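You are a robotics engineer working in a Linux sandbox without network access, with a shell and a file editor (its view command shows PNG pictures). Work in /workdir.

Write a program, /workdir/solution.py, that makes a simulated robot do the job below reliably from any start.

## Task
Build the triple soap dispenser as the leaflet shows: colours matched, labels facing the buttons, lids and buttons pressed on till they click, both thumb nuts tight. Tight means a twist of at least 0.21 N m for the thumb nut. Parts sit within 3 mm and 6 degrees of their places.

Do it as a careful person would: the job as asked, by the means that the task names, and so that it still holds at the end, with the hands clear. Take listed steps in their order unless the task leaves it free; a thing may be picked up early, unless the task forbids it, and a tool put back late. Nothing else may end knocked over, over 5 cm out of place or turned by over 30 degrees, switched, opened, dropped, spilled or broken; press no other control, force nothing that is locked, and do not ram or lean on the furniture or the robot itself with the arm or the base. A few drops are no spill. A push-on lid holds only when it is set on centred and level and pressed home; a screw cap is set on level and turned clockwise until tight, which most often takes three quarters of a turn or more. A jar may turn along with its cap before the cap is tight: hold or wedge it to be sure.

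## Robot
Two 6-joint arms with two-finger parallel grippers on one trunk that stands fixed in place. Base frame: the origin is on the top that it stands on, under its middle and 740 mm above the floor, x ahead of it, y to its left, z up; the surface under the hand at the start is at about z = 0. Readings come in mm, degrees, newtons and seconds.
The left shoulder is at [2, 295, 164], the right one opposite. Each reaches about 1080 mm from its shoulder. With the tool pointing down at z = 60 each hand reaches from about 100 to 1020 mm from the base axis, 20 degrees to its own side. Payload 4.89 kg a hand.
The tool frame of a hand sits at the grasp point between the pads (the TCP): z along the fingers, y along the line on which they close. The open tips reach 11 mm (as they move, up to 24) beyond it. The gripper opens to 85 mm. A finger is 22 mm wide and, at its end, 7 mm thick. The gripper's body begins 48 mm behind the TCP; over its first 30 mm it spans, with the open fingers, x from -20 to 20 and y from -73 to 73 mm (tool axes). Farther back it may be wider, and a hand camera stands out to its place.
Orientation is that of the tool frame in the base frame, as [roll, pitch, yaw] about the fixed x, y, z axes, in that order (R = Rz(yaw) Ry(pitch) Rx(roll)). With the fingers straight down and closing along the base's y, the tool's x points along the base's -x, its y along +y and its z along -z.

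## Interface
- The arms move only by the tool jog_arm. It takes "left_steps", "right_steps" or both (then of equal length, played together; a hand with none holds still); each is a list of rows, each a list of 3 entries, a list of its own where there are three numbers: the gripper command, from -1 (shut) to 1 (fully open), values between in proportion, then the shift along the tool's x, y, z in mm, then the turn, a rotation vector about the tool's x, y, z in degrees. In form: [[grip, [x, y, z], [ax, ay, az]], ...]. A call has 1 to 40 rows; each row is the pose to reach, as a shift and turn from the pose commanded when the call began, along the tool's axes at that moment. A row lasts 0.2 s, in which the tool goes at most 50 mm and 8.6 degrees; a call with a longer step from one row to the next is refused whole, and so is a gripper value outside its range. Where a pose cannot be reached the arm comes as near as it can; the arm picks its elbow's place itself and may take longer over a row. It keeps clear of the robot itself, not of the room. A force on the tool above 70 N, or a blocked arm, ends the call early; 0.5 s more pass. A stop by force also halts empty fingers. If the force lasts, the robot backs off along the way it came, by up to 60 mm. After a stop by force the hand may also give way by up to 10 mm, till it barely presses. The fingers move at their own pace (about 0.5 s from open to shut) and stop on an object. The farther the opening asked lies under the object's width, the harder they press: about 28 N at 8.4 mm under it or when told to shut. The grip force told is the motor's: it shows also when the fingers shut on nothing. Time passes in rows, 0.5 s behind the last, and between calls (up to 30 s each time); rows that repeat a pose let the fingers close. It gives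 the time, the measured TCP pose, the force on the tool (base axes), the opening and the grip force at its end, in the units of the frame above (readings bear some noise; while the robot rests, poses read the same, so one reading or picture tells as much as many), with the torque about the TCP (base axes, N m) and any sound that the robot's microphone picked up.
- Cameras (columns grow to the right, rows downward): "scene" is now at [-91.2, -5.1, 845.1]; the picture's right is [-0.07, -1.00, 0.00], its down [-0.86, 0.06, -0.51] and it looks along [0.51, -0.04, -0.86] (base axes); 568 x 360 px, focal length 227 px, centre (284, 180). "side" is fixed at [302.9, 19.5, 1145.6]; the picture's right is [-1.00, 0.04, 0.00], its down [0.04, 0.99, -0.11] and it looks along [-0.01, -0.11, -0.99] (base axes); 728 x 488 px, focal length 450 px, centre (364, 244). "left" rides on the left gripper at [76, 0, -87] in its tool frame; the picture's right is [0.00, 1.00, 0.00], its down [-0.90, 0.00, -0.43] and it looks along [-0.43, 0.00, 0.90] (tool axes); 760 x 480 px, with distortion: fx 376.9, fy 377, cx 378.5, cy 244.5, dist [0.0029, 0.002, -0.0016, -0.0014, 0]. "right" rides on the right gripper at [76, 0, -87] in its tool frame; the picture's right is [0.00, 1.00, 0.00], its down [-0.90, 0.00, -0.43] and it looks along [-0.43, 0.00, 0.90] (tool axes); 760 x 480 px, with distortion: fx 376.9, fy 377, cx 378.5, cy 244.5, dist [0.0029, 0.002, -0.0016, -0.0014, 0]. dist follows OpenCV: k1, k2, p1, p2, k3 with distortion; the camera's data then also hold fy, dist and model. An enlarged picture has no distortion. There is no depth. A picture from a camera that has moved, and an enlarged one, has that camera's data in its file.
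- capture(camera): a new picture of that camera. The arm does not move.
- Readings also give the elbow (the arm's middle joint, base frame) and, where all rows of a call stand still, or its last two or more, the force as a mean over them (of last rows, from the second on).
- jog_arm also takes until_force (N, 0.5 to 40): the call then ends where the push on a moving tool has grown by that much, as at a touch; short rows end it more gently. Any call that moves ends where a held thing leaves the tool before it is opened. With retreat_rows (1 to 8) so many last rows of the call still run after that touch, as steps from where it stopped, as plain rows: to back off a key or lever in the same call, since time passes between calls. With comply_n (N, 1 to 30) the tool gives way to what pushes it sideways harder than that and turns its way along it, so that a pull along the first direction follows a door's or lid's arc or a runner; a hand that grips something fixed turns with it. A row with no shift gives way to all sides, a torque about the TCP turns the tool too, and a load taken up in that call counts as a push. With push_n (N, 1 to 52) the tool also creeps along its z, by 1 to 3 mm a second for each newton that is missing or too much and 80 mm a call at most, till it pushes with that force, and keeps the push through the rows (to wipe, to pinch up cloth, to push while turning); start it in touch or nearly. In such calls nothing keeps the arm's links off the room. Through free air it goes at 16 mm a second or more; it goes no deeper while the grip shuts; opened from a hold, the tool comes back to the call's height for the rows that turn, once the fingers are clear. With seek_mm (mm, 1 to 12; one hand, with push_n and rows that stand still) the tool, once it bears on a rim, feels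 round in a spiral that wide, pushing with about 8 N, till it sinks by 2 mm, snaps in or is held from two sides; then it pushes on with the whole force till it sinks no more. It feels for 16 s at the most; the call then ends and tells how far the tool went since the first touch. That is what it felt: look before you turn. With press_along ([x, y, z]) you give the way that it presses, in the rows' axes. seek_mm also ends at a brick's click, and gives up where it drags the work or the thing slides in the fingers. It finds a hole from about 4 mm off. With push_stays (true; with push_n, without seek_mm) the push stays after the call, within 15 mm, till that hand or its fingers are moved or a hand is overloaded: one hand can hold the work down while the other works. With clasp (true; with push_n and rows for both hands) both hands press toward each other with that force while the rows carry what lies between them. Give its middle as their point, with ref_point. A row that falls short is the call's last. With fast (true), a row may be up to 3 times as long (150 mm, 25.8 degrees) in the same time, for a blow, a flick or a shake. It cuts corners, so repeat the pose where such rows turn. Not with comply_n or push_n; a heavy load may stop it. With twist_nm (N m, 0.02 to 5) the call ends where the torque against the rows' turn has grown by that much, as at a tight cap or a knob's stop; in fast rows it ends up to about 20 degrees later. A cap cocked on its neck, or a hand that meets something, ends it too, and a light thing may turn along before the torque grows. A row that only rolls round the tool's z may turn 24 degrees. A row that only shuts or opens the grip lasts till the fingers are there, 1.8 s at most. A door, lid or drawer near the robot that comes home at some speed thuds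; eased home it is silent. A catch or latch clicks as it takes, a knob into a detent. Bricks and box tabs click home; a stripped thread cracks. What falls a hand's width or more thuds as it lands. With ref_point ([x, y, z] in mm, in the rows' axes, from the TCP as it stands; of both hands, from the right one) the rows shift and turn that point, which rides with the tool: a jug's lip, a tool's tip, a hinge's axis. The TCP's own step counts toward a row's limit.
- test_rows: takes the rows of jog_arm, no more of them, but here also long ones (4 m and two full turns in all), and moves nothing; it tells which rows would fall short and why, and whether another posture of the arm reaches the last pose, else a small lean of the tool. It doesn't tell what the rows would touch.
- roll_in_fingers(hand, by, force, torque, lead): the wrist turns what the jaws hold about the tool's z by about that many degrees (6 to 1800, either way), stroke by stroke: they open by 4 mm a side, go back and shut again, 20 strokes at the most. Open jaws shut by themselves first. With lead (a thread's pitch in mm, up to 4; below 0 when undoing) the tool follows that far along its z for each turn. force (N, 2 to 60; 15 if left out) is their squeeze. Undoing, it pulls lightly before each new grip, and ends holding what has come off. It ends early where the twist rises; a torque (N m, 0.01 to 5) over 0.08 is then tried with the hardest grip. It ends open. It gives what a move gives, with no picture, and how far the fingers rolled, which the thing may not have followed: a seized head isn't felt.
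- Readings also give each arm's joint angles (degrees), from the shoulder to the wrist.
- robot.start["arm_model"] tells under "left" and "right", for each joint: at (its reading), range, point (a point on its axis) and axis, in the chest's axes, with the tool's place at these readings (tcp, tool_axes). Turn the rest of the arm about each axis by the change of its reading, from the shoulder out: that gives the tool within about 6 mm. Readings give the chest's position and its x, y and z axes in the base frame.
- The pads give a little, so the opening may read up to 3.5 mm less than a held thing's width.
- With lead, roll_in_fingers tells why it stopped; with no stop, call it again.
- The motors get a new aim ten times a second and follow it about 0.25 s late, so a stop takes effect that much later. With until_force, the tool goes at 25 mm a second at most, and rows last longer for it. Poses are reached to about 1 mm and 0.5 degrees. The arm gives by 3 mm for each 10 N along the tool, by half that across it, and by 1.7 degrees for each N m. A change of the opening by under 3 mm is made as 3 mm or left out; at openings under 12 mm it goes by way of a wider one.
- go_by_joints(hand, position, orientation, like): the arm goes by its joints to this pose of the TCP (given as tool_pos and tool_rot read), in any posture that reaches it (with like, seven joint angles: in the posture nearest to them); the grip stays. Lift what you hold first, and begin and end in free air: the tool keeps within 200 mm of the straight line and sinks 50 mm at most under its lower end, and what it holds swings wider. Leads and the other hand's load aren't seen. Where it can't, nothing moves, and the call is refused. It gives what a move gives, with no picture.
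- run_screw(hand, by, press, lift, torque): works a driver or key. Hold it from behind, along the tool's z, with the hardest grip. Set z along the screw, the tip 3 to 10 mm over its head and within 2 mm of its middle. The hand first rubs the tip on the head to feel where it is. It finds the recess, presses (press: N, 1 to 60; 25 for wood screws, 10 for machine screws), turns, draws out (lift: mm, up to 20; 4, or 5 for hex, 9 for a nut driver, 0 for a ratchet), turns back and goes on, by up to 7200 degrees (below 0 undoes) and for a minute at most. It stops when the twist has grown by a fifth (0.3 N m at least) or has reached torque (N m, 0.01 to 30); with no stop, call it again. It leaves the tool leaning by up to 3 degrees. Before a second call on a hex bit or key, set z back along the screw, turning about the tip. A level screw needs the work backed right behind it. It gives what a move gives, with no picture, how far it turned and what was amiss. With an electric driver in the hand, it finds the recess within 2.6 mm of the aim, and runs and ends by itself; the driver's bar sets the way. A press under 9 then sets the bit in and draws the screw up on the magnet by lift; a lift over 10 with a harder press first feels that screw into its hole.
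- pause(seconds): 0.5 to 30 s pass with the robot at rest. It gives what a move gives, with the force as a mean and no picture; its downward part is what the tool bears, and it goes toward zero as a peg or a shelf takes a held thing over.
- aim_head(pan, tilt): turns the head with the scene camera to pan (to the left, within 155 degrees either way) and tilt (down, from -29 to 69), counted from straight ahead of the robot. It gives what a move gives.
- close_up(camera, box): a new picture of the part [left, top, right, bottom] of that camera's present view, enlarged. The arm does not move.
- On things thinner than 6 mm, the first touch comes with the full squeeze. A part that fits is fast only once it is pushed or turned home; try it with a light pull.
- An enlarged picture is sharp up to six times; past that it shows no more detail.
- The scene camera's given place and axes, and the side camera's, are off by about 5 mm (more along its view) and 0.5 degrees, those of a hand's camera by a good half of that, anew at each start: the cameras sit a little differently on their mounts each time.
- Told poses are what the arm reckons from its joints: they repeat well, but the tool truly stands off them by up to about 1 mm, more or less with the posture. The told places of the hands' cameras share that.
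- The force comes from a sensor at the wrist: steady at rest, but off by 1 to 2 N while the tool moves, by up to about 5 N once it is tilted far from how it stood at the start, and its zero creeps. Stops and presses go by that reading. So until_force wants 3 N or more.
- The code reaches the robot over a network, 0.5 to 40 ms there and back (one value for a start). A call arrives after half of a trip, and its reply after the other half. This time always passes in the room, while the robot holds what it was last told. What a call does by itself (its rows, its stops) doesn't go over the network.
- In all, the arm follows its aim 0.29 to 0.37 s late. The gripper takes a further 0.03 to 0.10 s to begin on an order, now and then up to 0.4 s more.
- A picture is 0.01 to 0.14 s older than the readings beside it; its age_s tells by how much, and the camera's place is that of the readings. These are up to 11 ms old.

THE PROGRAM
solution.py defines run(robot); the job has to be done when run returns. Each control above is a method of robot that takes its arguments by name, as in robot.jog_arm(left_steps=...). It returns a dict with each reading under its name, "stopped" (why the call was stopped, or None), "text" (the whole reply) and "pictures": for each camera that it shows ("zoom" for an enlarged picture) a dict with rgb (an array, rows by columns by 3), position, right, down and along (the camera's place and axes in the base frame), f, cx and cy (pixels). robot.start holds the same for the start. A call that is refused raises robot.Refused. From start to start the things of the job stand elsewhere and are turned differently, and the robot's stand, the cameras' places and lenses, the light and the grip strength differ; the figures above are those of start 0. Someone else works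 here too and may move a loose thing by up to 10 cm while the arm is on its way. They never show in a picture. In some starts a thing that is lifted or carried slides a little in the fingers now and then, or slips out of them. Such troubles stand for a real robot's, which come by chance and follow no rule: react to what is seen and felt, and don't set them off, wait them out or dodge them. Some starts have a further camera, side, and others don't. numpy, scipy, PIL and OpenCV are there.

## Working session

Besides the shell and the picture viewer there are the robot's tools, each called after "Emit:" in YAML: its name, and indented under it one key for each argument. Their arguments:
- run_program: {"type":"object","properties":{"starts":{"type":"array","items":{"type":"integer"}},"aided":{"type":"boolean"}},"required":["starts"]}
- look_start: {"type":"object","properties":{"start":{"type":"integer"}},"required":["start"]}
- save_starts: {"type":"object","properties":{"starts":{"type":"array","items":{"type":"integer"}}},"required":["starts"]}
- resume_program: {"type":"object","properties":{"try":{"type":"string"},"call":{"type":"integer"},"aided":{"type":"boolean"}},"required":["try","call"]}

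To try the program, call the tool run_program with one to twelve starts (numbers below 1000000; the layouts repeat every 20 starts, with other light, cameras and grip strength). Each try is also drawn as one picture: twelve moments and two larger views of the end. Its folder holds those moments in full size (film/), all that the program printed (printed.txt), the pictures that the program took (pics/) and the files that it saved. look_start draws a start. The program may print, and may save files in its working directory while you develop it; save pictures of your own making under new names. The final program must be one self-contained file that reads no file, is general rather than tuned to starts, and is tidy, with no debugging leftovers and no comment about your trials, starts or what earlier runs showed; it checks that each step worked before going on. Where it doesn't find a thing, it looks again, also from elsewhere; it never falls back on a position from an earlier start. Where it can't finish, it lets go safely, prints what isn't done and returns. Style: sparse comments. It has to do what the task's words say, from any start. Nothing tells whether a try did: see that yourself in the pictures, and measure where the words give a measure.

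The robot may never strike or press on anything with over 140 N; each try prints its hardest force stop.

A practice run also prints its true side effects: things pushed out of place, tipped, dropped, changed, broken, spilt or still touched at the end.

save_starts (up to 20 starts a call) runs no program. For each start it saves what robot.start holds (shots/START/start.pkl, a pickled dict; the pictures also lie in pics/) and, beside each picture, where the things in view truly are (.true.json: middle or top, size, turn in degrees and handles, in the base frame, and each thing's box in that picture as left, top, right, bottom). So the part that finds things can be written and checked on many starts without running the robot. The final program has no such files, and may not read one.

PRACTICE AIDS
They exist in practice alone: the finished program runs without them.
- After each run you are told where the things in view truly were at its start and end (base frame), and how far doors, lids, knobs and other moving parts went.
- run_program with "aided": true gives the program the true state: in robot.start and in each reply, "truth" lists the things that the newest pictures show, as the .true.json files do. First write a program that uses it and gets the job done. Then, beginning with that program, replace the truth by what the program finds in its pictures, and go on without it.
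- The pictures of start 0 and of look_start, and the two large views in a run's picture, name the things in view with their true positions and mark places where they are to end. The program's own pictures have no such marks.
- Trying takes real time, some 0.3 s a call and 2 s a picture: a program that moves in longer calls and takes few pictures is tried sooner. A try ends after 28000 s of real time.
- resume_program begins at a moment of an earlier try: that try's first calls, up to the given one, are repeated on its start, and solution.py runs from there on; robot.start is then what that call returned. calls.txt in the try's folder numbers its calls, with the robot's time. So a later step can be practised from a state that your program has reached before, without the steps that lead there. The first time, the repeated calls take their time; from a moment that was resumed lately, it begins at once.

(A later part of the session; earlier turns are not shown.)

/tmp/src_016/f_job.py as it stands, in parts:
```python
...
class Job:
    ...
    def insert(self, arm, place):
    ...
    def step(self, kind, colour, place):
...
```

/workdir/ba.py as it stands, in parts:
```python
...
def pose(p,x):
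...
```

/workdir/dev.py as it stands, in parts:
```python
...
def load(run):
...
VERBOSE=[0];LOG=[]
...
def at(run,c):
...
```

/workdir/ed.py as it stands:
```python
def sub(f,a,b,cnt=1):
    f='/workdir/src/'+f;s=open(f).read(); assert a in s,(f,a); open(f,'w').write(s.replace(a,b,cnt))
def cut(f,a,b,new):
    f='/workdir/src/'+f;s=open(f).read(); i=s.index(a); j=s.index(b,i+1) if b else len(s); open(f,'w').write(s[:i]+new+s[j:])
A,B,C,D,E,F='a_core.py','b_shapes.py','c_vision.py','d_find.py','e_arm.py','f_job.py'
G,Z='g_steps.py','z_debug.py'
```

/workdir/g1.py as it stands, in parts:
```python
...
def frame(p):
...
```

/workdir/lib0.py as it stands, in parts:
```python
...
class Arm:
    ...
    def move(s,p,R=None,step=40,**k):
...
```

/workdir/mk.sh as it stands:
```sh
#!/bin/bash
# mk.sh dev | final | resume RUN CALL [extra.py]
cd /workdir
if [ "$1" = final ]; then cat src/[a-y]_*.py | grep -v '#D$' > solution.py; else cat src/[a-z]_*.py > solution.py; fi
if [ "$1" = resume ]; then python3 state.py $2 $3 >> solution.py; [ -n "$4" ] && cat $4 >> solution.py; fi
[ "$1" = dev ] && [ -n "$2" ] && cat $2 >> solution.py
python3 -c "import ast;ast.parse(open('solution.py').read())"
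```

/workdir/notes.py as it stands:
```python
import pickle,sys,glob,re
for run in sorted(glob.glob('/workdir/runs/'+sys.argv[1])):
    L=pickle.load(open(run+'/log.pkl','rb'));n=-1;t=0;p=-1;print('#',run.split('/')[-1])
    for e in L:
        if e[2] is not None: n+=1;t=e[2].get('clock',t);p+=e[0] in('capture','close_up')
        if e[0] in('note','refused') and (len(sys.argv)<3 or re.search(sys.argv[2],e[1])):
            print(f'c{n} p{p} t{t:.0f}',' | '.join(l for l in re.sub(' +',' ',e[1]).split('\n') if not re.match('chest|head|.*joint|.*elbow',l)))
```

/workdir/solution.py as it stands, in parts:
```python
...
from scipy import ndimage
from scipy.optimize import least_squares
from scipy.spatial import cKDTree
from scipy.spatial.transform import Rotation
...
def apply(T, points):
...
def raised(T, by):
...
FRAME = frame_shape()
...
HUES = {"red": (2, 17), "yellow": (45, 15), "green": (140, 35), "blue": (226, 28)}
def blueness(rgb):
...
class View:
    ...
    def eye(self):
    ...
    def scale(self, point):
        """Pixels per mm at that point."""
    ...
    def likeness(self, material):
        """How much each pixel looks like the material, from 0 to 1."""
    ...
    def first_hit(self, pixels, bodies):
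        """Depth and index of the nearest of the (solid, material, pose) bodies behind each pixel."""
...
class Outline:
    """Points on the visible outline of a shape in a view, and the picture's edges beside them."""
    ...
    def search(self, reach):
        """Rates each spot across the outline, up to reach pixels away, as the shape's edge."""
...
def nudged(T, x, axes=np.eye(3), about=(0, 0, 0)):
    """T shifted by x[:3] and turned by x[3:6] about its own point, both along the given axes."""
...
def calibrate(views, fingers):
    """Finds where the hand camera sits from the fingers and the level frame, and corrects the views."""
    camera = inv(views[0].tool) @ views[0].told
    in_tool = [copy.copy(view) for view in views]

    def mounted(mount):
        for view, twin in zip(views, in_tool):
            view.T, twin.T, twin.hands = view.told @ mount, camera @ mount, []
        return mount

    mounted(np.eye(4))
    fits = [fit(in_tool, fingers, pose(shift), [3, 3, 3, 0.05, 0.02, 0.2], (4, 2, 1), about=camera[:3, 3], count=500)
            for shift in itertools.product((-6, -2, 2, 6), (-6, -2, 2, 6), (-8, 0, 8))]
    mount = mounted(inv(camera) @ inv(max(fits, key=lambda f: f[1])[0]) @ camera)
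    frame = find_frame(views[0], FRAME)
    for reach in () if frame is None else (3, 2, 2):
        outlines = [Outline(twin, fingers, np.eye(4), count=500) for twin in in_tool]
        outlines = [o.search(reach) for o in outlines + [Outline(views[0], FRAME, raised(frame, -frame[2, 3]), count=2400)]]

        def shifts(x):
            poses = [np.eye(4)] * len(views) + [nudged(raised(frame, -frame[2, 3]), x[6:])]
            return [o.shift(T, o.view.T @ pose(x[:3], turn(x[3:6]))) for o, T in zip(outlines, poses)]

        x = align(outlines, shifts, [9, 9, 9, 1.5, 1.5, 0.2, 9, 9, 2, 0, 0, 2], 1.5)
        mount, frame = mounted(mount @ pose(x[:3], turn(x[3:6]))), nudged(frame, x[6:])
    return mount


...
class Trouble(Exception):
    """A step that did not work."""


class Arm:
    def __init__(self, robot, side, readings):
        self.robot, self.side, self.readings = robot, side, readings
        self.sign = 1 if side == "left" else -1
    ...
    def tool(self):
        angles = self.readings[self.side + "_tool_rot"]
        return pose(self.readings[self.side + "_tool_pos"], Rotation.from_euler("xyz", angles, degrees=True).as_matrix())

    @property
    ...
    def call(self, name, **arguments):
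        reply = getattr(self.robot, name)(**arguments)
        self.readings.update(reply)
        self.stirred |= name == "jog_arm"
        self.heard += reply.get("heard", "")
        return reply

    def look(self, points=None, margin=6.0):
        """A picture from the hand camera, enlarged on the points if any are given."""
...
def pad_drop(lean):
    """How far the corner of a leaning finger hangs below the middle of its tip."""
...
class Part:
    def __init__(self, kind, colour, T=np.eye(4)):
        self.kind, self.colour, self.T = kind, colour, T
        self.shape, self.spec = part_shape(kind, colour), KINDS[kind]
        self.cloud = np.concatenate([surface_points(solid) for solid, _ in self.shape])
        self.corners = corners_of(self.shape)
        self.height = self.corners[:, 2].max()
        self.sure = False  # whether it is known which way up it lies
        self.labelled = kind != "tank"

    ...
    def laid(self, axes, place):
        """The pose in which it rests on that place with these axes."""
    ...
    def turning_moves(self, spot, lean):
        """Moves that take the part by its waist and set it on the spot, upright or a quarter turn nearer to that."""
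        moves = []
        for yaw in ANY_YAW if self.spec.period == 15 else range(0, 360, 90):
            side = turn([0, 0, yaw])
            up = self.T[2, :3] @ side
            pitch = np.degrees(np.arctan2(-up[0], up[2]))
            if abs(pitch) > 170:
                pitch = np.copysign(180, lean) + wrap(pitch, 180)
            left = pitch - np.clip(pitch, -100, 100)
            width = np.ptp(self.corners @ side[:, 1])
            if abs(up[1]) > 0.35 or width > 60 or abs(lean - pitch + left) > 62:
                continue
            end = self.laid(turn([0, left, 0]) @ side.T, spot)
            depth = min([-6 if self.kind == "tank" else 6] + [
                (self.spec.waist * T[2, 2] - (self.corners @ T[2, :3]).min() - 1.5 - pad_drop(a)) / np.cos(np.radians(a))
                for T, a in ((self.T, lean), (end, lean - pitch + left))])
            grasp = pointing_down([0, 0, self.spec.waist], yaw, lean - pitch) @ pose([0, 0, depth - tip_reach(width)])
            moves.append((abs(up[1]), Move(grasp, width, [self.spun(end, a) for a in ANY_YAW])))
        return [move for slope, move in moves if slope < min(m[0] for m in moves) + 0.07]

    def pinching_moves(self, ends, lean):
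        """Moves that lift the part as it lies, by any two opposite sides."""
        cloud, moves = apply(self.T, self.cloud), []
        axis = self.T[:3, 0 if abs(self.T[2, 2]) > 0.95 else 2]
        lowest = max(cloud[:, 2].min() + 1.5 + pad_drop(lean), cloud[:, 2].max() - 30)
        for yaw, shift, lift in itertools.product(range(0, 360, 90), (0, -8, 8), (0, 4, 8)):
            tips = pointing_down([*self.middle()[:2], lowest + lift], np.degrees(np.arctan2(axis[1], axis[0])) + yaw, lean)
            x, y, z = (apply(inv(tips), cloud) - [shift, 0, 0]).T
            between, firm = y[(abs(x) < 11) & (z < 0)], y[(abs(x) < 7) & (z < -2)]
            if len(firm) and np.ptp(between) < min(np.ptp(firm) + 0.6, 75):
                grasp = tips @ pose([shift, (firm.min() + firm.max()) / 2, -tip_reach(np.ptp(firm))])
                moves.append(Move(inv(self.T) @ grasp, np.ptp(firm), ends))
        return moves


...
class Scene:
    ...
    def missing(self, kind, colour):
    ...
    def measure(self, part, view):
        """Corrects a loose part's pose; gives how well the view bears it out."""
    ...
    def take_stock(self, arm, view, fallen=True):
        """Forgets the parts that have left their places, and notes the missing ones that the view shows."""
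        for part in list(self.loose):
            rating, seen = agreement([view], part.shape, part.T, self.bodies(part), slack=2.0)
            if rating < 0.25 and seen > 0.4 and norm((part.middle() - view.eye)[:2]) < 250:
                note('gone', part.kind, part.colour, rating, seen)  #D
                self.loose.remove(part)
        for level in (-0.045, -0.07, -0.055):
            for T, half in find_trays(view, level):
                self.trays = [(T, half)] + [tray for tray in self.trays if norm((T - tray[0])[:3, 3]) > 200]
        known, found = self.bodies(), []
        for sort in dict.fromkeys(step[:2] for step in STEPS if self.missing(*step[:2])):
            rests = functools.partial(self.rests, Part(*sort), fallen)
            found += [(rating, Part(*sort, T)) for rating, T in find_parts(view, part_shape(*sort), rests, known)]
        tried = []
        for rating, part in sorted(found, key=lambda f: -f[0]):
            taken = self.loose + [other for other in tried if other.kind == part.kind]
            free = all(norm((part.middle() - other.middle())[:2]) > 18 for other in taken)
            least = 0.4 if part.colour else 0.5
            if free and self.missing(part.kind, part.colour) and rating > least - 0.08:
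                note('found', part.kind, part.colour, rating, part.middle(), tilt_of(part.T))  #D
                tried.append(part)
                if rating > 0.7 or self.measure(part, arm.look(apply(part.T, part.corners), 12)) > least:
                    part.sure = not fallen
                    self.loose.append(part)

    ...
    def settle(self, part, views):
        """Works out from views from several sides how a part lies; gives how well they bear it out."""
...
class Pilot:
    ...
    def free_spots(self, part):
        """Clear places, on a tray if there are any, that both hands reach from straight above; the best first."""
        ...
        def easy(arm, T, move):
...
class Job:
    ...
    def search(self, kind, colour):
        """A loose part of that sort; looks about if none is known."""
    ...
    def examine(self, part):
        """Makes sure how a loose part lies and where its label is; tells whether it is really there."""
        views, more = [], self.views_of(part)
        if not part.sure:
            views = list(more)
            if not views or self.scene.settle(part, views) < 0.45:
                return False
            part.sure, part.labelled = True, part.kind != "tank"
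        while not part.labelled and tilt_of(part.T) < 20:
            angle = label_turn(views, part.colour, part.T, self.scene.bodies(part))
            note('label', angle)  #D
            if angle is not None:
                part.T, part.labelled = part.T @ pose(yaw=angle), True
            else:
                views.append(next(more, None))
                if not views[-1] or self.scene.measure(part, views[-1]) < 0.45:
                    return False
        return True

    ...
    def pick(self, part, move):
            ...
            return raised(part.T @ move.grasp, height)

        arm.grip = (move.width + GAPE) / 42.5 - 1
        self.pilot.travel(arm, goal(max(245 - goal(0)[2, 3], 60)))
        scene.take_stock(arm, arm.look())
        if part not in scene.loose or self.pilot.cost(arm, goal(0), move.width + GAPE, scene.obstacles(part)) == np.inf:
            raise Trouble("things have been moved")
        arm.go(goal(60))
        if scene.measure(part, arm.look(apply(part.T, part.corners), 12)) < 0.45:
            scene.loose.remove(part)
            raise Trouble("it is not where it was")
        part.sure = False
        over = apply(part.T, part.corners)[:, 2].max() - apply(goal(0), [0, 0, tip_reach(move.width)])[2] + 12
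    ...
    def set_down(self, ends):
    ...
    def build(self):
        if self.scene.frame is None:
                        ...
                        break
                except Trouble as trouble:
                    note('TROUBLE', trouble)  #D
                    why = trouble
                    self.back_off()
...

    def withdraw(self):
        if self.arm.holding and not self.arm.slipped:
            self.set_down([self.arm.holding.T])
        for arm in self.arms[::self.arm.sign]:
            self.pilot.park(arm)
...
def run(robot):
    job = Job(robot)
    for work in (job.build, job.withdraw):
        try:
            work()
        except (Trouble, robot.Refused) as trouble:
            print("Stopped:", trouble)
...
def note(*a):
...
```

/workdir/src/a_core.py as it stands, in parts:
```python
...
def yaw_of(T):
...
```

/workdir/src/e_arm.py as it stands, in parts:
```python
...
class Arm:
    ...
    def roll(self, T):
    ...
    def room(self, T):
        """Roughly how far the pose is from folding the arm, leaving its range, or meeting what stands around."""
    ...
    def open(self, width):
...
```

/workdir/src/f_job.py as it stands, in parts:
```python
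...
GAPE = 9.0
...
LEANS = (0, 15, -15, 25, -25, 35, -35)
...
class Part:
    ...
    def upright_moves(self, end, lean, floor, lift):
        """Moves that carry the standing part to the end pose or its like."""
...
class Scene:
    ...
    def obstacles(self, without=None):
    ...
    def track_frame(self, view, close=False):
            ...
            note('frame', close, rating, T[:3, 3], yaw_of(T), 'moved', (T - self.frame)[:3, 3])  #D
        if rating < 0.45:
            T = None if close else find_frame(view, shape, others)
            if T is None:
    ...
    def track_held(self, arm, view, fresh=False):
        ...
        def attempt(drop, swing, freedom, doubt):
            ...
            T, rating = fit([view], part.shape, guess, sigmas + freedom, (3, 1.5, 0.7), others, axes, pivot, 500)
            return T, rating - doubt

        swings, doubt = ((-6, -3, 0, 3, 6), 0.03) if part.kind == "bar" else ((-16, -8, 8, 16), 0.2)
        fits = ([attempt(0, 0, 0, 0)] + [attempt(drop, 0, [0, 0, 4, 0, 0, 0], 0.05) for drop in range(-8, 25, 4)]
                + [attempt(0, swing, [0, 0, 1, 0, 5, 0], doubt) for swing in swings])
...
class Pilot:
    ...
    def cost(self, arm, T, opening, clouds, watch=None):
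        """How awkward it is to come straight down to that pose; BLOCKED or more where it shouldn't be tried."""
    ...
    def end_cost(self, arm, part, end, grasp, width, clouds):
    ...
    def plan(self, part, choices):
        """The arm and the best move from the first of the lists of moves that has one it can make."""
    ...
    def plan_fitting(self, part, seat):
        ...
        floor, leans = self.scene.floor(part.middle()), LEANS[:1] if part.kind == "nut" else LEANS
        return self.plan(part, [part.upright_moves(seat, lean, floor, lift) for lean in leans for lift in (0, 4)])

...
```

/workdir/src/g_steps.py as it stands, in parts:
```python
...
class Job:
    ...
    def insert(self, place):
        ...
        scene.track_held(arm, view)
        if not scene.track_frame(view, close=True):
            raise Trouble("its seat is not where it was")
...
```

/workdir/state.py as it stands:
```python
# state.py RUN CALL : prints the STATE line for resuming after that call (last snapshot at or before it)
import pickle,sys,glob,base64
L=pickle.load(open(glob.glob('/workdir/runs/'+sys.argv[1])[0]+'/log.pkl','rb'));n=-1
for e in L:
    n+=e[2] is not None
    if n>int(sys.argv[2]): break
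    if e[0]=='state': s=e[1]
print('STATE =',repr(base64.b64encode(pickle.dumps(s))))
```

```bash
cd /workdir && python3 notes.py 024_start142 'frame' | awk '{n=substr($1,2)+0} n>=340 && n<=505' | cut -c1-120;  python3 notes.py '024_start13[15]' 'plan|move nut' | grep -B1 'move nut' | cut -c1-120
cat > t4.py <<'EOF'
from dev import *
VERBOSE[0]=1
Arm.reaches=lambda s,st:True
Pilot.park=lambda s,a:None
job,L=at('024_start137',636)
sc=job.scene
part=[p for p in sc.loose if p.kind=='bar'][0];print(part.T[:3,3],sc.frame[:3,3],yaw_of(sc.frame))
clouds=sc.obstacles(part)
for arm in job.arms:
  for lean in LEANS:
    for m in part.upright_moves(sc.frame@pose([0,0,169]),lean,4,0):
        c=job.pilot.cost(arm,part.T@m.grasp,m.width+GAPE,clouds)
        e=[round(job.pilot.end_cost(arm,part,T,m.grasp,m.width,clouds),1) for T in m.ends]
        print(arm.side,lean,round(c,1),e,[round(arm.room(T@m.grasp)) for T in m.ends],[round(arm.roll(T@m.grasp)) for T in m.ends])
for r,c in(('024_start131',664),('024_start135',720)):
    job,L=at(r,c);print([(T[:3,3],yaw_of(T),h) for T,h in job.scene.trays])
EOF
python3 t4.py;  python3 notes.py 024_start137 | awk '{n=substr($1,2)+0} n>=625 && n<=640' | cut -c1-120
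```

```text
c346 p72 t547 frame False 0.73 [333.88 2.59 0.31] 103.56 moved [-0.05 -0.1 0.13]
c350 p74 t552 frame True 0.70 [333.85 2.87 0.13] 103.52 moved [-0.03 0.28 -0.18]
c375 p79 t594 frame False 0.72 [332.58 3.03 0.19] 103.51 moved [-1.27 0.15 0.05]
c379 p81 t600 frame True 0.65 [332.78 2.88 0.16] 103.52 moved [ 0.2 -0.14 -0.02]
c407 p85 t638 frame False 0.69 [333.11 2.88 0.34] 103.49 moved [ 0.33 -0. 0.18]
c411 p87 t644 frame True 0.42 [333.12 2.92 0.22] 103.51 moved [ 0.02 0.05 -0.12]
c417 p88 t652 frame False 0.71 [332.98 2.72 0.27] 103.48 moved [-0.13 -0.15 -0.07]
c421 p90 t657 frame True 0.40 [333.12 2.96 0.2 ] 103.50 moved [ 0.15 0.24 -0.08]
c448 p95 t698 frame False 0.72 [333.19 2.87 0.44] 103.46 moved [0.21 0.14 0.17]
c452 p97 t704 frame True 0.42 [332.98 2.87 0.2 ] 103.48 moved [-0.21 0. -0.24]
c458 p98 t712 frame False 0.70 [333.11 2.65 0.4 ] 103.49 moved [-0.08 -0.22 -0.04]
c462 p100 t717 frame True 0.43 [333.24 2.76 0.13] 103.51 moved [ 0.13 0.11 -0.27]
c489 p105 t757 frame False 0.70 [333.14 2.76 0.4 ] 103.50 moved [ 0.03 0.11 -0. ]
c493 p107 t761 frame True 0.42 [333.08 2.91 0.16] 103.51 moved [-0.06 0.14 -0.24]
c499 p108 t768 frame False 0.70 [333.34 2.87 0.43] 103.48 moved [0.2 0.11 0.03]
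c503 p110 t773 frame True 0.41 [333.06 2.9 0.22] 103.50 moved [-0.28 0.03 -0.21]
c645 p127 t984 plan right 15.00 0.83 -22.32 32.75 to tilt 0.00 [ 340. -270. 4.]
c664 p131 t1017 move nut [ 0.59 -0.49 6.18]
--
c783 p145 t1189 plan right 15.00 0.60 -15.30 36.30 to tilt 0.00 [ 325. -270. 4.]
c802 p149 t1223 move nut [-0.23 0.08 1.13]
--
c702 p122 t1058 plan right 25.00 1.37 -37.48 30.32 to tilt 0.00 [ 340. -330. 4.]
c720 p126 t1093 move nut [0.55 0.3 6.28]
--
c846 p140 t1275 plan right 15.00 5.44 -44.70 18.63 to tilt 0.00 [ 325. -315. 4.]
c865 p144 t1308 move nut [ 0.85 -0.75 0.48]
[ 433.23 -332.09   12.98] [294.13 -20.05  -0.17] -85.18159508004779
left 0 inf [np.float64(5.3), np.float64(8.8)] [146, 127] [39, -141]
left 0 inf [np.float64(8.8), np.float64(5.3)] [127, 146] [-141, 39]
left 15 inf [np.float64(5.2), np.float64(8.6)] [146, 111] [33, -136]
left 15 inf [np.float64(8.6), np.float64(5.2)] [111, 146] [-136, 33]
left -15 inf [np.float64(5.5), np.float64(8.9)] [111, 105] [44, -147]
left -15 inf [np.float64(8.9), np.float64(5.5)] [105, 111] [-147, 44]
left 25 inf [np.float64(5.0), np.float64(8.4)] [144, 98] [29, -133]
left 25 inf [np.float64(8.4), np.float64(5.0)] [98, 144] [-133, 29]
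left -25 inf [np.float64(5.5), np.float64(9.0)] [98, 89] [47, -151]
left -25 inf [np.float64(9.0), np.float64(5.5)] [89, 98] [-151, 47]
left 35 inf [np.float64(4.6), np.float64(8.1)] [141, 95] [25, -131]
left 35 inf [np.float64(8.1), np.float64(4.6)] [95, 141] [-131, 25]
left -35 inf [np.float64(5.3), np.float64(8.9)] [95, 73] [49, -155]
left -35 inf [np.float64(8.9), np.float64(5.3)] [73, 95] [-155, 49]
right 0 1043.7 [np.float64(8.3), np.float64(5.8)] [80, 80] [128, -52]
right 0 1043.0 [np.float64(5.8), np.float64(8.3)] [80, 80] [-52, 128]
right 15 1047.1 [np.float64(8.1), np.float64(5.5)] [54, 121] [121, -45]
right 15 1048.6 [np.float64(5.5), np.float64(8.1)] [121, 54] [-45, 121]
right -15 1050.0 [np.float64(8.6), np.float64(6.0)] [121, 54] [135, -59]
right -15 1047.1 [np.float64(6.0), np.float64(8.6)] [54, 121] [-59, 135]
right 25 1046.6 [np.float64(7.9), np.float64(5.3)] [47, 150] [116, -40]
right 25 inf [np.float64(5.3), np.float64(7.9)] [150, 47] [-40, 116]
right -25 inf [np.float64(8.7), np.float64(6.1)] [130, 47] [140, -64]
right -25 1047.1 [np.float64(6.1), np.float64(8.7)] [47, 130] [-64, 140]
right 35 1046.1 [np.float64(7.5), np.float64(4.9)] [49, 149] [111, -34]
right 35 inf [np.float64(4.9), np.float64(7.5)] [149, 49] [-34, 111]
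right -35 inf [np.float64(8.6), np.float64(6.0)] [109, 49] [146, -69]
right -35 1047.1 [np.float64(6.0), np.float64(8.6)] [49, 109] [-69, 146]
[(array([ 358.47, -322.64,    0.  ]), np.float64(-75.21726989746094), array([136.72, 152.05])), (array([349.42, 295.06,   0.  ]), np.float64(-81.86989593505861), array([141.14, 151.18]))]
[(array([ 325.4 , -387.29,    0.  ]), np.float64(-87.5104446411133), array([131.75, 151.12])), (array([290.99, 268.07,   0.  ]), np.float64(-84.92039489746094), array([137.7 , 151.34]))]
c625 p117 t931 top [0.91 0.66 0.83] 0.00
c626 p117 t932 press 0.73 7.50 
c627 p117 t933 press 0.63 14.20 
c628 p117 t934 press 0.53 21.20 
c629 p117 t934 press -0.47 26.70 snap
c630 p117 t936 home True -0.47
c630 p117 t936 ===== bar None [0, 0, 169.0]
c633 p117 t947 plan right 0.00 36.39 79.44 57.49 to tilt 0.00 [400. 15. 0.]
c639 p119 t957 seen bar None 0.89 [ 432.87 -333.12 12.57] 93.38 moved [-0.36 -1.03 -0.41]
```

```bash
cd /workdir && python3 - <<'EOF'
import pickle
for run,cs in(('024_start131',range(660,667)),('024_start135',range(716,723))):
  L=pickle.load(open(f'/workdir/runs/{run}/log.pkl','rb'));n=-1
  for e in L:
    if e[2] is not None:
        n+=1
        if n in cs: print(n,e[0],[v for k,v in e[2].items() if k.startswith('right_') and k[6:] in('tool_pos','tool_rot','contact_force','opening')],(e[2]['stopped'] or '')[:60],[(t['centre'],t['tilt']) for t in e[2].get('truth',[]) if 'nut' in t['name']])
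    elif e[0]=='note' and n in cs: print('   ',e[1])
EOF
```

```text
660 jog_arm [[345.5, -270.3, 74.1], [179.8, -14.6, -179.8], [0.0, 0.9, 0.1], 28.8]  []
661 pause [[345.5, -270.3, 74.3], [179.8, -14.6, -179.8], [-0.1, 1.0, -0.2], 28.8]  []
662 close_up []  []
    held 0.57 [ 0.34 -0.05 20.16] moved [ 1.64  0.03 -6.29] [-0. -0.  0.]
663 jog_arm [[345.8, -270.5, 59.6], [179.8, -14.6, -179.8], [-0.4, 0.8, -0.5], 28.8]  []
664 jog_arm [[346.0, -270.5, 29.6], [179.8, -14.6, -179.8], [0.1, 0.7, 0.2], 28.8] stopped in row 15 (right hand): the force on the tool change []
    move nut [ 0.59 -0.49  6.18]
665 jog_arm [[346.0, -270.5, 29.5], [179.8, -14.6, -179.8], [-0.1, 1.0, -0.5], 37.6]  []
666 jog_arm [[345.9, -270.5, 74.4], [179.8, -14.5, -179.8], [-0.3, 0.9, -1.1], 37.6]  []
    ===== nut None [-112.0, 0, 177.0]
716 jog_arm [[348.7, -331.3, 73.5], [179.9, -25.0, 165.1], [-3.1, 2.3, -1.5], 28.9]  []
717 pause [[348.6, -331.3, 73.5], [179.9, -25.0, 165.1], [-2.9, 2.1, -1.6], 28.9]  []
718 close_up []  []
    held 0.51 [-0.85  0.03 21.8 ] moved [ 2.04  0.   -4.37] [ 0. -0. -0.]
719 jog_arm [[348.5, -332.0, 60.7], [179.9, -25.0, 165.1], [-3.1, 2.2, -1.8], 28.9]  []
720 jog_arm [[348.7, -331.9, 30.4], [-180.0, -25.0, 165.1], [-3.0, 2.4, -0.7], 28.9] stopped in row 15 (right hand): the force on the tool change []
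    move nut [0.55 0.3  6.28]
721 jog_arm [[348.7, -331.9, 30.3], [179.9, -25.0, 165.1], [-2.7, 2.4, -1.8], 38.4]  []
722 jog_arm [[348.6, -332.6, 75.6], [179.9, -25.0, 165.1], [-2.8, 2.3, -2.0], 38.4]  []
    ===== nut None [-112.0, 0, 177.0]
```

```bash
cd /workdir && cat > /tmp/e.py <<'EOF'
import sys; sys.path.insert(0,'/workdir')
from ed import *
sub(F,'''        if rating < 0.45:
            T = None if close''','''        if rating < (0.3 if close else 0.45):
            T = None if close''')
sub(G,'''        if not scene.track_frame(view, close=True):''','''        if not scene.track_frame(view, close=True) and not self.misses:''')
sub(F,'''            return T, rating - doubt
''','''            return T, rating - doubt - 0.1 * ((T - view.tool @ arm.held)[2, 3] > 1.5)
''')
sub(F,'''[0, 0, 4, 0, 0, 0], 0.05)''','''[0, 0, 4, 0, 0, 0], 0.07)''')
sub(F,'''        return self.plan(part, [part.upright_moves(seat, lean, floor, lift) for lean in leans for lift in (0, 4)])''',
'''        lifts = [lift for lift in (0, 4, 7) if part.spec.tips + lift < part.height - 5]
        return self.plan(part, [part.upright_moves(seat, lean, floor, lift) for lean in leans for lift in lifts])''')
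EOF
python3 /tmp/e.py; python3 - <<'EOF'
import pickle,glob,collections,numpy as np
D=collections.defaultdict(list)
for run in sorted(glob.glob('/workdir/runs/02[24]*')+glob.glob('/workdir/runs/019*')):
    L=pickle.load(open(run+'/log.pkl','rb'));step=''
    for e in L:
        if e[0]!='note': continue
        w=e[1].replace('[',' ').replace(']',' ').split()
        if w[0]=='=====': step=w[1]+' '+w[2]
        if w[0] in('seen','found'): D[w[0],w[1],w[2]].append(float(w[3]))
        if w[0] in('held','offset'): D[w[0],step,''].append(float(w[1]))
        if w[0]=='grip': D['grip',step.split()[0],''].append(float(w[1]))
for k in sorted(D):
    v=np.sort(D[k]);print(*k,len(v),v[:6],np.median(v),v[-1])
EOF
```

```text
found bar None 25 [0.89 0.91 0.91 0.91 0.91 0.91] 0.92 0.95
found button blue 24 [0.55 0.55 0.66 0.67 0.68 0.69] 0.73 0.83
found button red 24 [0.55 0.6  0.64 0.67 0.69 0.82] 0.85 0.91
found button yellow 24 [0.51 0.53 0.54 0.55 0.55 0.59] 0.75 0.87
found lid blue 26 [0.87 0.91 0.91 0.91 0.91 0.92] 0.925 0.96
found lid red 25 [0.6  0.62 0.64 0.67 0.67 0.68] 0.73 0.92
found lid yellow 24 [0.84 0.85 0.92 0.92 0.93 0.93] 0.94 0.97
found nozzle None 77 [0.43 0.44 0.46 0.46 0.48 0.62] 0.75 0.87
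found nut None 49 [0.67 0.68 0.69 0.7  0.71 0.72] 0.8 0.86
found tank blue 24 [0.43 0.44 0.45 0.45 0.46 0.47] 0.68 0.94
found tank red 25 [0.62 0.65 0.66 0.69 0.69 0.7 ] 0.82 0.94
found tank yellow 30 [0.46 0.52 0.57 0.58 0.62 0.63] 0.7 0.94
found valve None 72 [0.84 0.88 0.89 0.89 0.89 0.9 ] 0.95 0.97
grip bar  25 [25.9 25.9 25.9 25.9 25.9 26. ] 26.0 26.1
grip button  69 [39.9 39.9 39.9 40.  40.  40. ] 40.0 40.2
grip lid  86 [ 0.   0.   0.   0.  17.9 17.9] 18.0 18.1
grip nozzle  72 [23.  23.  23.  23.  23.  23.1] 23.75 24.2
grip nut  82 [ 0.  28.8 28.8 28.8 28.8 28.8] 29.35 30.1
grip tank  73 [ 0.  51.8 51.8 51.8 51.8 51.8] 52.0 52.2
grip valve  72 [12.  12.2 12.2 12.2 12.2 12.2] 12.4 12.7
held bar None  71 [0.68 0.71 0.74 0.74 0.75 0.75] 0.82 0.92
held button blue  69 [0.49 0.53 0.61 0.62 0.62 0.63] 0.72 0.88
held button red  69 [0.59 0.6  0.65 0.65 0.65 0.66] 0.74 0.91
held button yellow  69 [0.52 0.54 0.57 0.58 0.58 0.59] 0.7 0.82
held lid blue  69 [0.39 0.77 0.77 0.78 0.78 0.78] 0.86 0.91
held lid red  143 [0.27 0.3  0.32 0.33 0.33 0.37] 0.86 0.93
held lid yellow  72 [0.38 0.48 0.78 0.79 0.79 0.79] 0.86 0.93
held nozzle None  216 [0.72 0.73 0.74 0.75 0.75 0.75] 0.81 0.89
held nut None  208 [0.51 0.57 0.65 0.67 0.74 0.75] 0.84 0.92
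held tank blue  72 [0.58 0.59 0.59 0.6  0.6  0.6 ] 0.75 0.86
held tank red  72 [0.64 0.66 0.67 0.67 0.68 0.69] 0.81 0.87
held tank yellow  72 [0.59 0.62 0.64 0.66 0.67 0.68] 0.755 0.85
held valve None  216 [0.64 0.65 0.69 0.69 0.72 0.72] 0.845 0.95
offset bar None  24 [0.   0.77 0.79 0.8  0.82 0.82] 0.85 0.94
offset nozzle None  72 [0.81 0.81 0.82 0.82 0.82 0.82] 0.87 0.91
offset nut None  286 [0.64 0.64 0.64 0.65 0.65 0.65] 0.72 0.79
offset tank blue  24 [0.7  0.73 0.75 0.75 0.75 0.76] 0.78 0.84
offset tank red  24 [0.86 0.87 0.88 0.88 0.88 0.88] 0.9 0.93
offset tank yellow  24 [0.81 0.82 0.82 0.82 0.82 0.82] 0.84 0.85
seen bar None 25 [0.85 0.86 0.87 0.87 0.87 0.88] 0.89 0.91
seen button blue 30 [0.48 0.49 0.52 0.52 0.54 0.55] 0.71 0.79
seen button red 28 [0.62 0.63 0.67 0.67 0.7  0.71] 0.79 0.92
seen button yellow 32 [0.57 0.58 0.58 0.6  0.61 0.61] 0.68 0.85
seen lid blue 25 [0.91 0.91 0.91 0.91 0.91 0.91] 0.92 0.94
seen lid red 46 [0.   0.84 0.86 0.88 0.9  0.91] 0.94 0.97
seen lid yellow 24 [0.89 0.89 0.9  0.9  0.9  0.9 ] 0.91 0.97
seen nozzle None 93 [0.3  0.3  0.3  0.32 0.36 0.66] 0.84 0.91
seen nut None 85 [0.69 0.69 0.69 0.7  0.7  0.7 ] 0.73 0.78
seen tank blue 63 [0.43 0.43 0.44 0.45 0.45 0.47] 0.78 0.92
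seen tank red 55 [0.61 0.66 0.66 0.67 0.67 0.71] 0.89 0.95
seen tank yellow 60 [0.   0.01 0.01 0.31 0.31 0.32] 0.72 0.96
seen valve None 72 [0.81 0.82 0.83 0.83 0.83 0.84] 0.87 0.92
```

```bash
cd /workdir && for r in '019*' '022*' '024*'; do python3 notes.py "$r" '(seen|found) (tank|button) \w+ 0\.[34]' | grep -v '^#' | cut -c1-100; done
```

```text
c20 p8 t43 found tank blue 0.45 [469.71 424.72 39.87] 0.00
c21 p9 t43 seen tank blue 0.47 [469.55 424.73 3.85] -4.09 moved [-0.16 0. -0.02]
c17 p5 t43 found tank blue 0.46 [468.99 401.95 39.99] 0.00
c18 p6 t43 seen tank blue 0.43 [468.55 401.64 3.96] -1.63 moved [-0.44 -0.31 -0.03]
c18 p6 t43 seen tank yellow 0.31 [420.86 287.48 3.9 ] -2.27 moved [ 0.95 -0.03 -0.02]
c21 p9 t42 found tank blue 0.47 [474.74 410.23 39.99] 0.00
c22 p10 t42 seen tank blue 0.44 [474.25 410.13 3.96] -2.94 moved [-0.49 -0.1 -0.03]
c9 p2 t19 seen button blue 0.48 [ 260.6 -224.09 3.76] 89.79 moved [-0.04 0.05 -0.03]
c19 p7 t40 seen tank yellow 0.31 [383.3 331.67 4.21] -1.78 moved [ 0.96 0.86 -0.02]
c17 p5 t43 found tank blue 0.48 [469.03 425.52 39.9 ] 0.00
c18 p6 t43 seen tank blue 0.49 [468.77 425.52 3.86] -4.05 moved [-0.27 -0. -0.03]
c17 p5 t44 found tank blue 0.43 [469.15 402.17 39.99] 0.00
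c18 p6 t44 seen tank blue 0.45 [468.8 401.75 3.94] -1.60 moved [-0.35 -0.42 -0.04]
c21 p9 t42 seen tank yellow 0.32 [421.75 288.05 4.24] -2.37 moved [ 0.86 0.83 -0.04]
c10 p3 t18 seen button blue 0.49 [ 276.68 -255.58 3.86] 93.41 moved [ 0.24 -0.21 -0.02]
c17 p5 t43 found tank yellow 0.46 [471.31 226.15 39.99] 0.00
c21 p9 t43 found tank blue 0.44 [474.28 409.57 39.97] 0.00
c22 p10 t43 seen tank blue 0.43 [473.81 409.23 3.94] -2.92 moved [-0.47 -0.34 -0.03]
c17 p5 t42 found tank blue 0.45 [458.66 389.3 39.93] 0.00
c18 p6 t42 seen tank blue 0.45 [458.27 389.17 3.89] 0.92 moved [-0.39 -0.13 -0.04]
```

```bash
cd /workdir && cat > /tmp/e.py <<'EOF'
import sys; sys.path.insert(0,'/workdir')
from ed import *
sub(F,'''        self.sure = False  # whether it is known which way up it lies
''','''        self.least = 0.37 if colour else 0.45  # the rating from which a picture counts as showing it
        self.sure = False  # whether it is known which way up it lies
''')
sub(F,'''            least = 0.4 if part.colour else 0.5
            if free and self.missing(part.kind, part.colour) and rating > least - 0.08:''','''            if free and self.missing(part.kind, part.colour) and rating > part.least - 0.04:''')
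sub(F,'''arm.look(apply(part.T, part.corners), 12)) > least:''','''arm.look(apply(part.T, part.corners), 12)) > part.least + 0.04:''')
sub(G,'''self.scene.settle(part, views) < 0.45''','''self.scene.settle(part, views) < part.least + 0.04''')
sub(G,'''self.scene.measure(part, views[-1]) < 0.45''','''self.scene.measure(part, views[-1]) < part.least''')
sub(G,'''arm.look(apply(part.T, part.corners), 12)) < 0.45''','''arm.look(apply(part.T, part.corners), 12)) < part.least''')
sub(E,'''        reply = getattr(self.robot, name)(**arguments)
''','''        try:
            reply = getattr(self.robot, name)(**arguments)
        except self.robot.Refused as refusal:
            raise Trouble(f"{name} was refused: {refusal}") from refusal
''')
sub(E,'''    """A step that did not work."""

''','''    """A step that did not work."""


MISHAPS = (Trouble, ValueError, IndexError, cv2.error)

''')
sub(G,'''                except Trouble as trouble:
                    note('TROUBLE', trouble)  #D
''','''                except MISHAPS as trouble:
                    note('TROUBLE' if isinstance(trouble, Trouble) else 'CRASH', trouble if isinstance(trouble, Trouble) else _tb.format_exc())  #D
''')
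sub(G,'''        except (Trouble, robot.Refused) as trouble:''','''        except MISHAPS as trouble:''')
sub(G,'''    def withdraw(self):
        if self.arm.holding and not self.arm.slipped:
            self.set_down([self.arm.holding.T])
        for arm''','''    def unload(self):
        part = self.arm.holding
        if part and not self.arm.slipped:
            self.set_down([part.T] + [part.laid(part.T[:3, :3], spot) for spot in self.pilot.free_spots(part)])

    def withdraw(self):
        for arm''')
sub(G,'''    for work in (job.build, job.withdraw):''','''    for work in (job.build, job.unload, job.withdraw):''')
sub(Z,'''    for work in (job.build, job.withdraw):''','''    for work in (job.build, job.unload, job.withdraw):''')
EOF
python3 /tmp/e.py; ./mk.sh final; awk 'length>120{print FILENAME":"NR": "$0}' solution.py; wc -l solution.py; python3 - <<'EOF'
import ast,re
src=open('/workdir/solution.py').read();t=ast.parse(src)
names=[n.name for n in ast.walk(t) if isinstance(n,(ast.FunctionDef,ast.ClassDef))]+[n.id for n in ast.walk(t) if isinstance(n,ast.Name) and isinstance(n.ctx,ast.Store)]+[n.attr for n in ast.walk(t) if isinstance(n,ast.Attribute) and isinstance(n.ctx,ast.Store)]+[a.asname or a.name for n in ast.walk(t) if isinstance(n,(ast.Import,ast.ImportFrom)) for a in n.names]
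print([n for n in set(names) if len(re.findall(r'\b'+n+r'\b',src))<2])
for f in ast.walk(t):
    if isinstance(f,ast.FunctionDef):
        loads={n.id for n in ast.walk(f) if isinstance(n,ast.Name) and isinstance(n.ctx,ast.Load)}
        un={n.id for n in ast.walk(f) if isinstance(n,ast.Name) and isinstance(n.ctx,ast.Store)}|{a.arg for a in f.args.args}
        if un-loads-{'_','self'}: print(f.name,un-loads)
EOF
```

```text
solution.py:375:         keep &= (behind > depth - 4 * depth / view.focal[0] - 2) & (view.first_hit(pixels - 2 * normals, bodies)[1] < len(shape))
solution.py:531:         cv2.polylines(cv2.fillConvexPoly(mask, hull, 1), [hull], True, 1, min(int(2 * margin * view.scale(points.mean(0))) + 1, 99))
solution.py:623:         outlines = [o.search(reach) for o in outlines + [Outline(views[0], FRAME, raised(frame, -frame[2, 3]), count=2400)]]
solution.py:638:     beige = (blueness(cv2.GaussianBlur(view.rgb, (0, 0), 2)) < level) & (sum(view.likeness(colour) for colour in HUES) < 0.5)
solution.py:732:         return pose(self.readings[self.side + "_tool_pos"], Rotation.from_euler("xyz", angles, degrees=True).as_matrix())
solution.py:1003:                 (self.spec.waist * T[2, 2] - (self.corners @ T[2, :3]).min() - 1.5 - pad_drop(a)) / np.cos(np.radians(a))
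solution.py:1015:             tips = pointing_down([*self.middle()[:2], lowest + lift], np.degrees(np.arctan2(axis[1], axis[0])) + yaw, lean)
solution.py:1222:                 return [up] * int(abs(up - start).max() > 1) + via + [over] * int(abs(over - target).max() > 1) + [target]
solution.py:1301:         spots = np.array([(x, y, 0.0) for x in range(250, int(self.arms[0].leaflet) - 30, 15) for y in range(-345, 350, 15)])
solution.py:1335:             return any(easy(arm, T, move) and any(easy(arm, pose(spot) @ end, move) for spot in spots for end in move.ends[::2])
1748 solution.py
['least_squares']
```

```bash
cd /workdir && cat > /tmp/e.py <<'EOF'
import sys; sys.path.insert(0,'/workdir')
from ed import *
sub(A,'from scipy.optimize import least_squares\n','')
sub(C,'''        keep &= (behind > depth - 4 * depth / view.focal[0] - 2) & (view.first_hit(pixels - 2 * normals, bodies)[1] < len(shape))
''','''        keep &= behind > depth - 4 * depth / view.focal[0] - 2
        keep &= view.first_hit(pixels - 2 * normals, bodies)[1] < len(shape)
''')
sub(D,'''        cv2.polylines(cv2.fillConvexPoly(mask, hull, 1), [hull], True, 1, min(int(2 * margin * view.scale(points.mean(0))) + 1, 99))
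''','''        border = min(int(2 * margin * view.scale(points.mean(0))) + 1, 99)
        cv2.polylines(cv2.fillConvexPoly(mask, hull, 1), [hull], True, 1, border)
''')
sub(D,'''        outlines = [Outline(twin, fingers, np.eye(4), count=500) for twin in in_tool]
        outlines = [o.search(reach) for o in outlines + [Outline(views[0], FRAME, raised(frame, -frame[2, 3]), count=2400)]]
''','''        level = raised(frame, -frame[2, 3])
        outlines = [Outline(twin, fingers, np.eye(4), count=500).search(reach) for twin in in_tool]
        outlines.append(Outline(views[0], FRAME, level, count=2400).search(reach))
''')
sub(D,'''[nudged(raised(frame, -frame[2, 3]), x[6:])]''','''[nudged(level, x[6:])]''')
sub(D,'''    beige = (blueness(cv2.GaussianBlur(view.rgb, (0, 0), 2)) < level) & (sum(view.likeness(colour) for colour in HUES) < 0.5)
''','''    beige = blueness(cv2.GaussianBlur(view.rgb, (0, 0), 2)) < level
    beige &= sum(view.likeness(colour) for colour in HUES) < 0.5
''')
sub(E,'''        angles = self.readings[self.side + "_tool_rot"]
        return pose(self.readings[self.side + "_tool_pos"], Rotation.from_euler("xyz", angles, degrees=True).as_matrix())
''','''        axes = Rotation.from_euler("xyz", self.readings[self.side + "_tool_rot"], degrees=True).as_matrix()
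        return pose(self.readings[self.side + "_tool_pos"], axes)
''')
sub(F,'''            depth = min([-6 if self.kind == "tank" else 6] + [
                (self.spec.waist * T[2, 2] - (self.corners @ T[2, :3]).min() - 1.5 - pad_drop(a)) / np.cos(np.radians(a))
                for T, a in ((self.T, lean), (end, lean - pitch + left))])
''','''            depth = -6 if self.kind == "tank" else 6
            for T, a in ((self.T, lean), (end, lean - pitch + left)):
                above = self.spec.waist * T[2, 2] - (self.corners @ T[2, :3]).min()
                depth = min(depth, (above - 1.5 - pad_drop(a)) / np.cos(np.radians(a)))
''')
sub(F,'''        axis = self.T[:3, 0 if abs(self.T[2, 2]) > 0.95 else 2]
''','''        axis = self.T[:3, 0 if abs(self.T[2, 2]) > 0.95 else 2]
        heading = np.degrees(np.arctan2(axis[1], axis[0]))
''')
sub(F,'''np.degrees(np.arctan2(axis[1], axis[0])) + yaw, lean)''','''heading + yaw, lean)''')
sub(F,'''                return [up] * int(abs(up - start).max() > 1) + via + [over] * int(abs(over - target).max() > 1) + [target]
''','''                climb, sink = abs(up - start).max() > 1, abs(over - target).max() > 1
                return ([up] if climb else []) + via + ([over] if sink else []) + [target]
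''')
sub(F,'''        spots = np.array([(x, y, 0.0) for x in range(250, int(self.arms[0].leaflet) - 30, 15) for y in range(-345, 350, 15)])
''','''        ahead = range(250, int(self.arms[0].leaflet) - 30, 15)
        spots = np.array([(x, y, 0.0) for x in ahead for y in range(-345, 350, 15)])
''')
sub(F,'''            return any(easy(arm, T, move) and any(easy(arm, pose(spot) @ end, move) for spot in spots for end in move.ends[::2])
                       for lean in leans[-5:] for move in later.turning_moves(np.zeros(3), lean) for arm in self.arms)
''','''            moves = [move for lean in leans[-5:] for move in later.turning_moves(np.zeros(3), lean)]
            return any(easy(arm, pose(spot) @ end, move) for move in moves for arm in self.arms if easy(arm, T, move)
                       for spot in spots for end in move.ends[::2])
''')
EOF
python3 /tmp/e.py; ./mk.sh final; awk 'length>120{print FILENAME":"NR": "$0}' solution.py; grep -n least_squares src/* *.py | head -3; python3 t4.py 2>&1 | head -3; ./mk.sh dev; cp -r src /tmp/src_025; cp -r src /workdir/bak_025
```

```text
ba.py:2:from scipy.optimize import least_squares
ba.py:40:    s=least_squares(res,np.zeros(6),args=(0,),loss='soft_l1',f_scale=.3);print(s.x,np.std(s.fun))
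ba.py:41:    s=least_squares(res,np.r_[s.x,np.zeros(6*len(names))],args=(1,),loss='soft_l1',f_scale=.5);print(s.x.reshape(-1,6),np.std(s.fun))
[ 433.23 -332.09   12.98] [294.13 -20.05  -0.17] -85.18159508004779
left 0 inf [np.float64(5.3), np.float64(8.8)] [146, 127] [39, -141]
left 0 inf [np.float64(8.8), np.float64(5.3)] [127, 146] [-141, 39]
```

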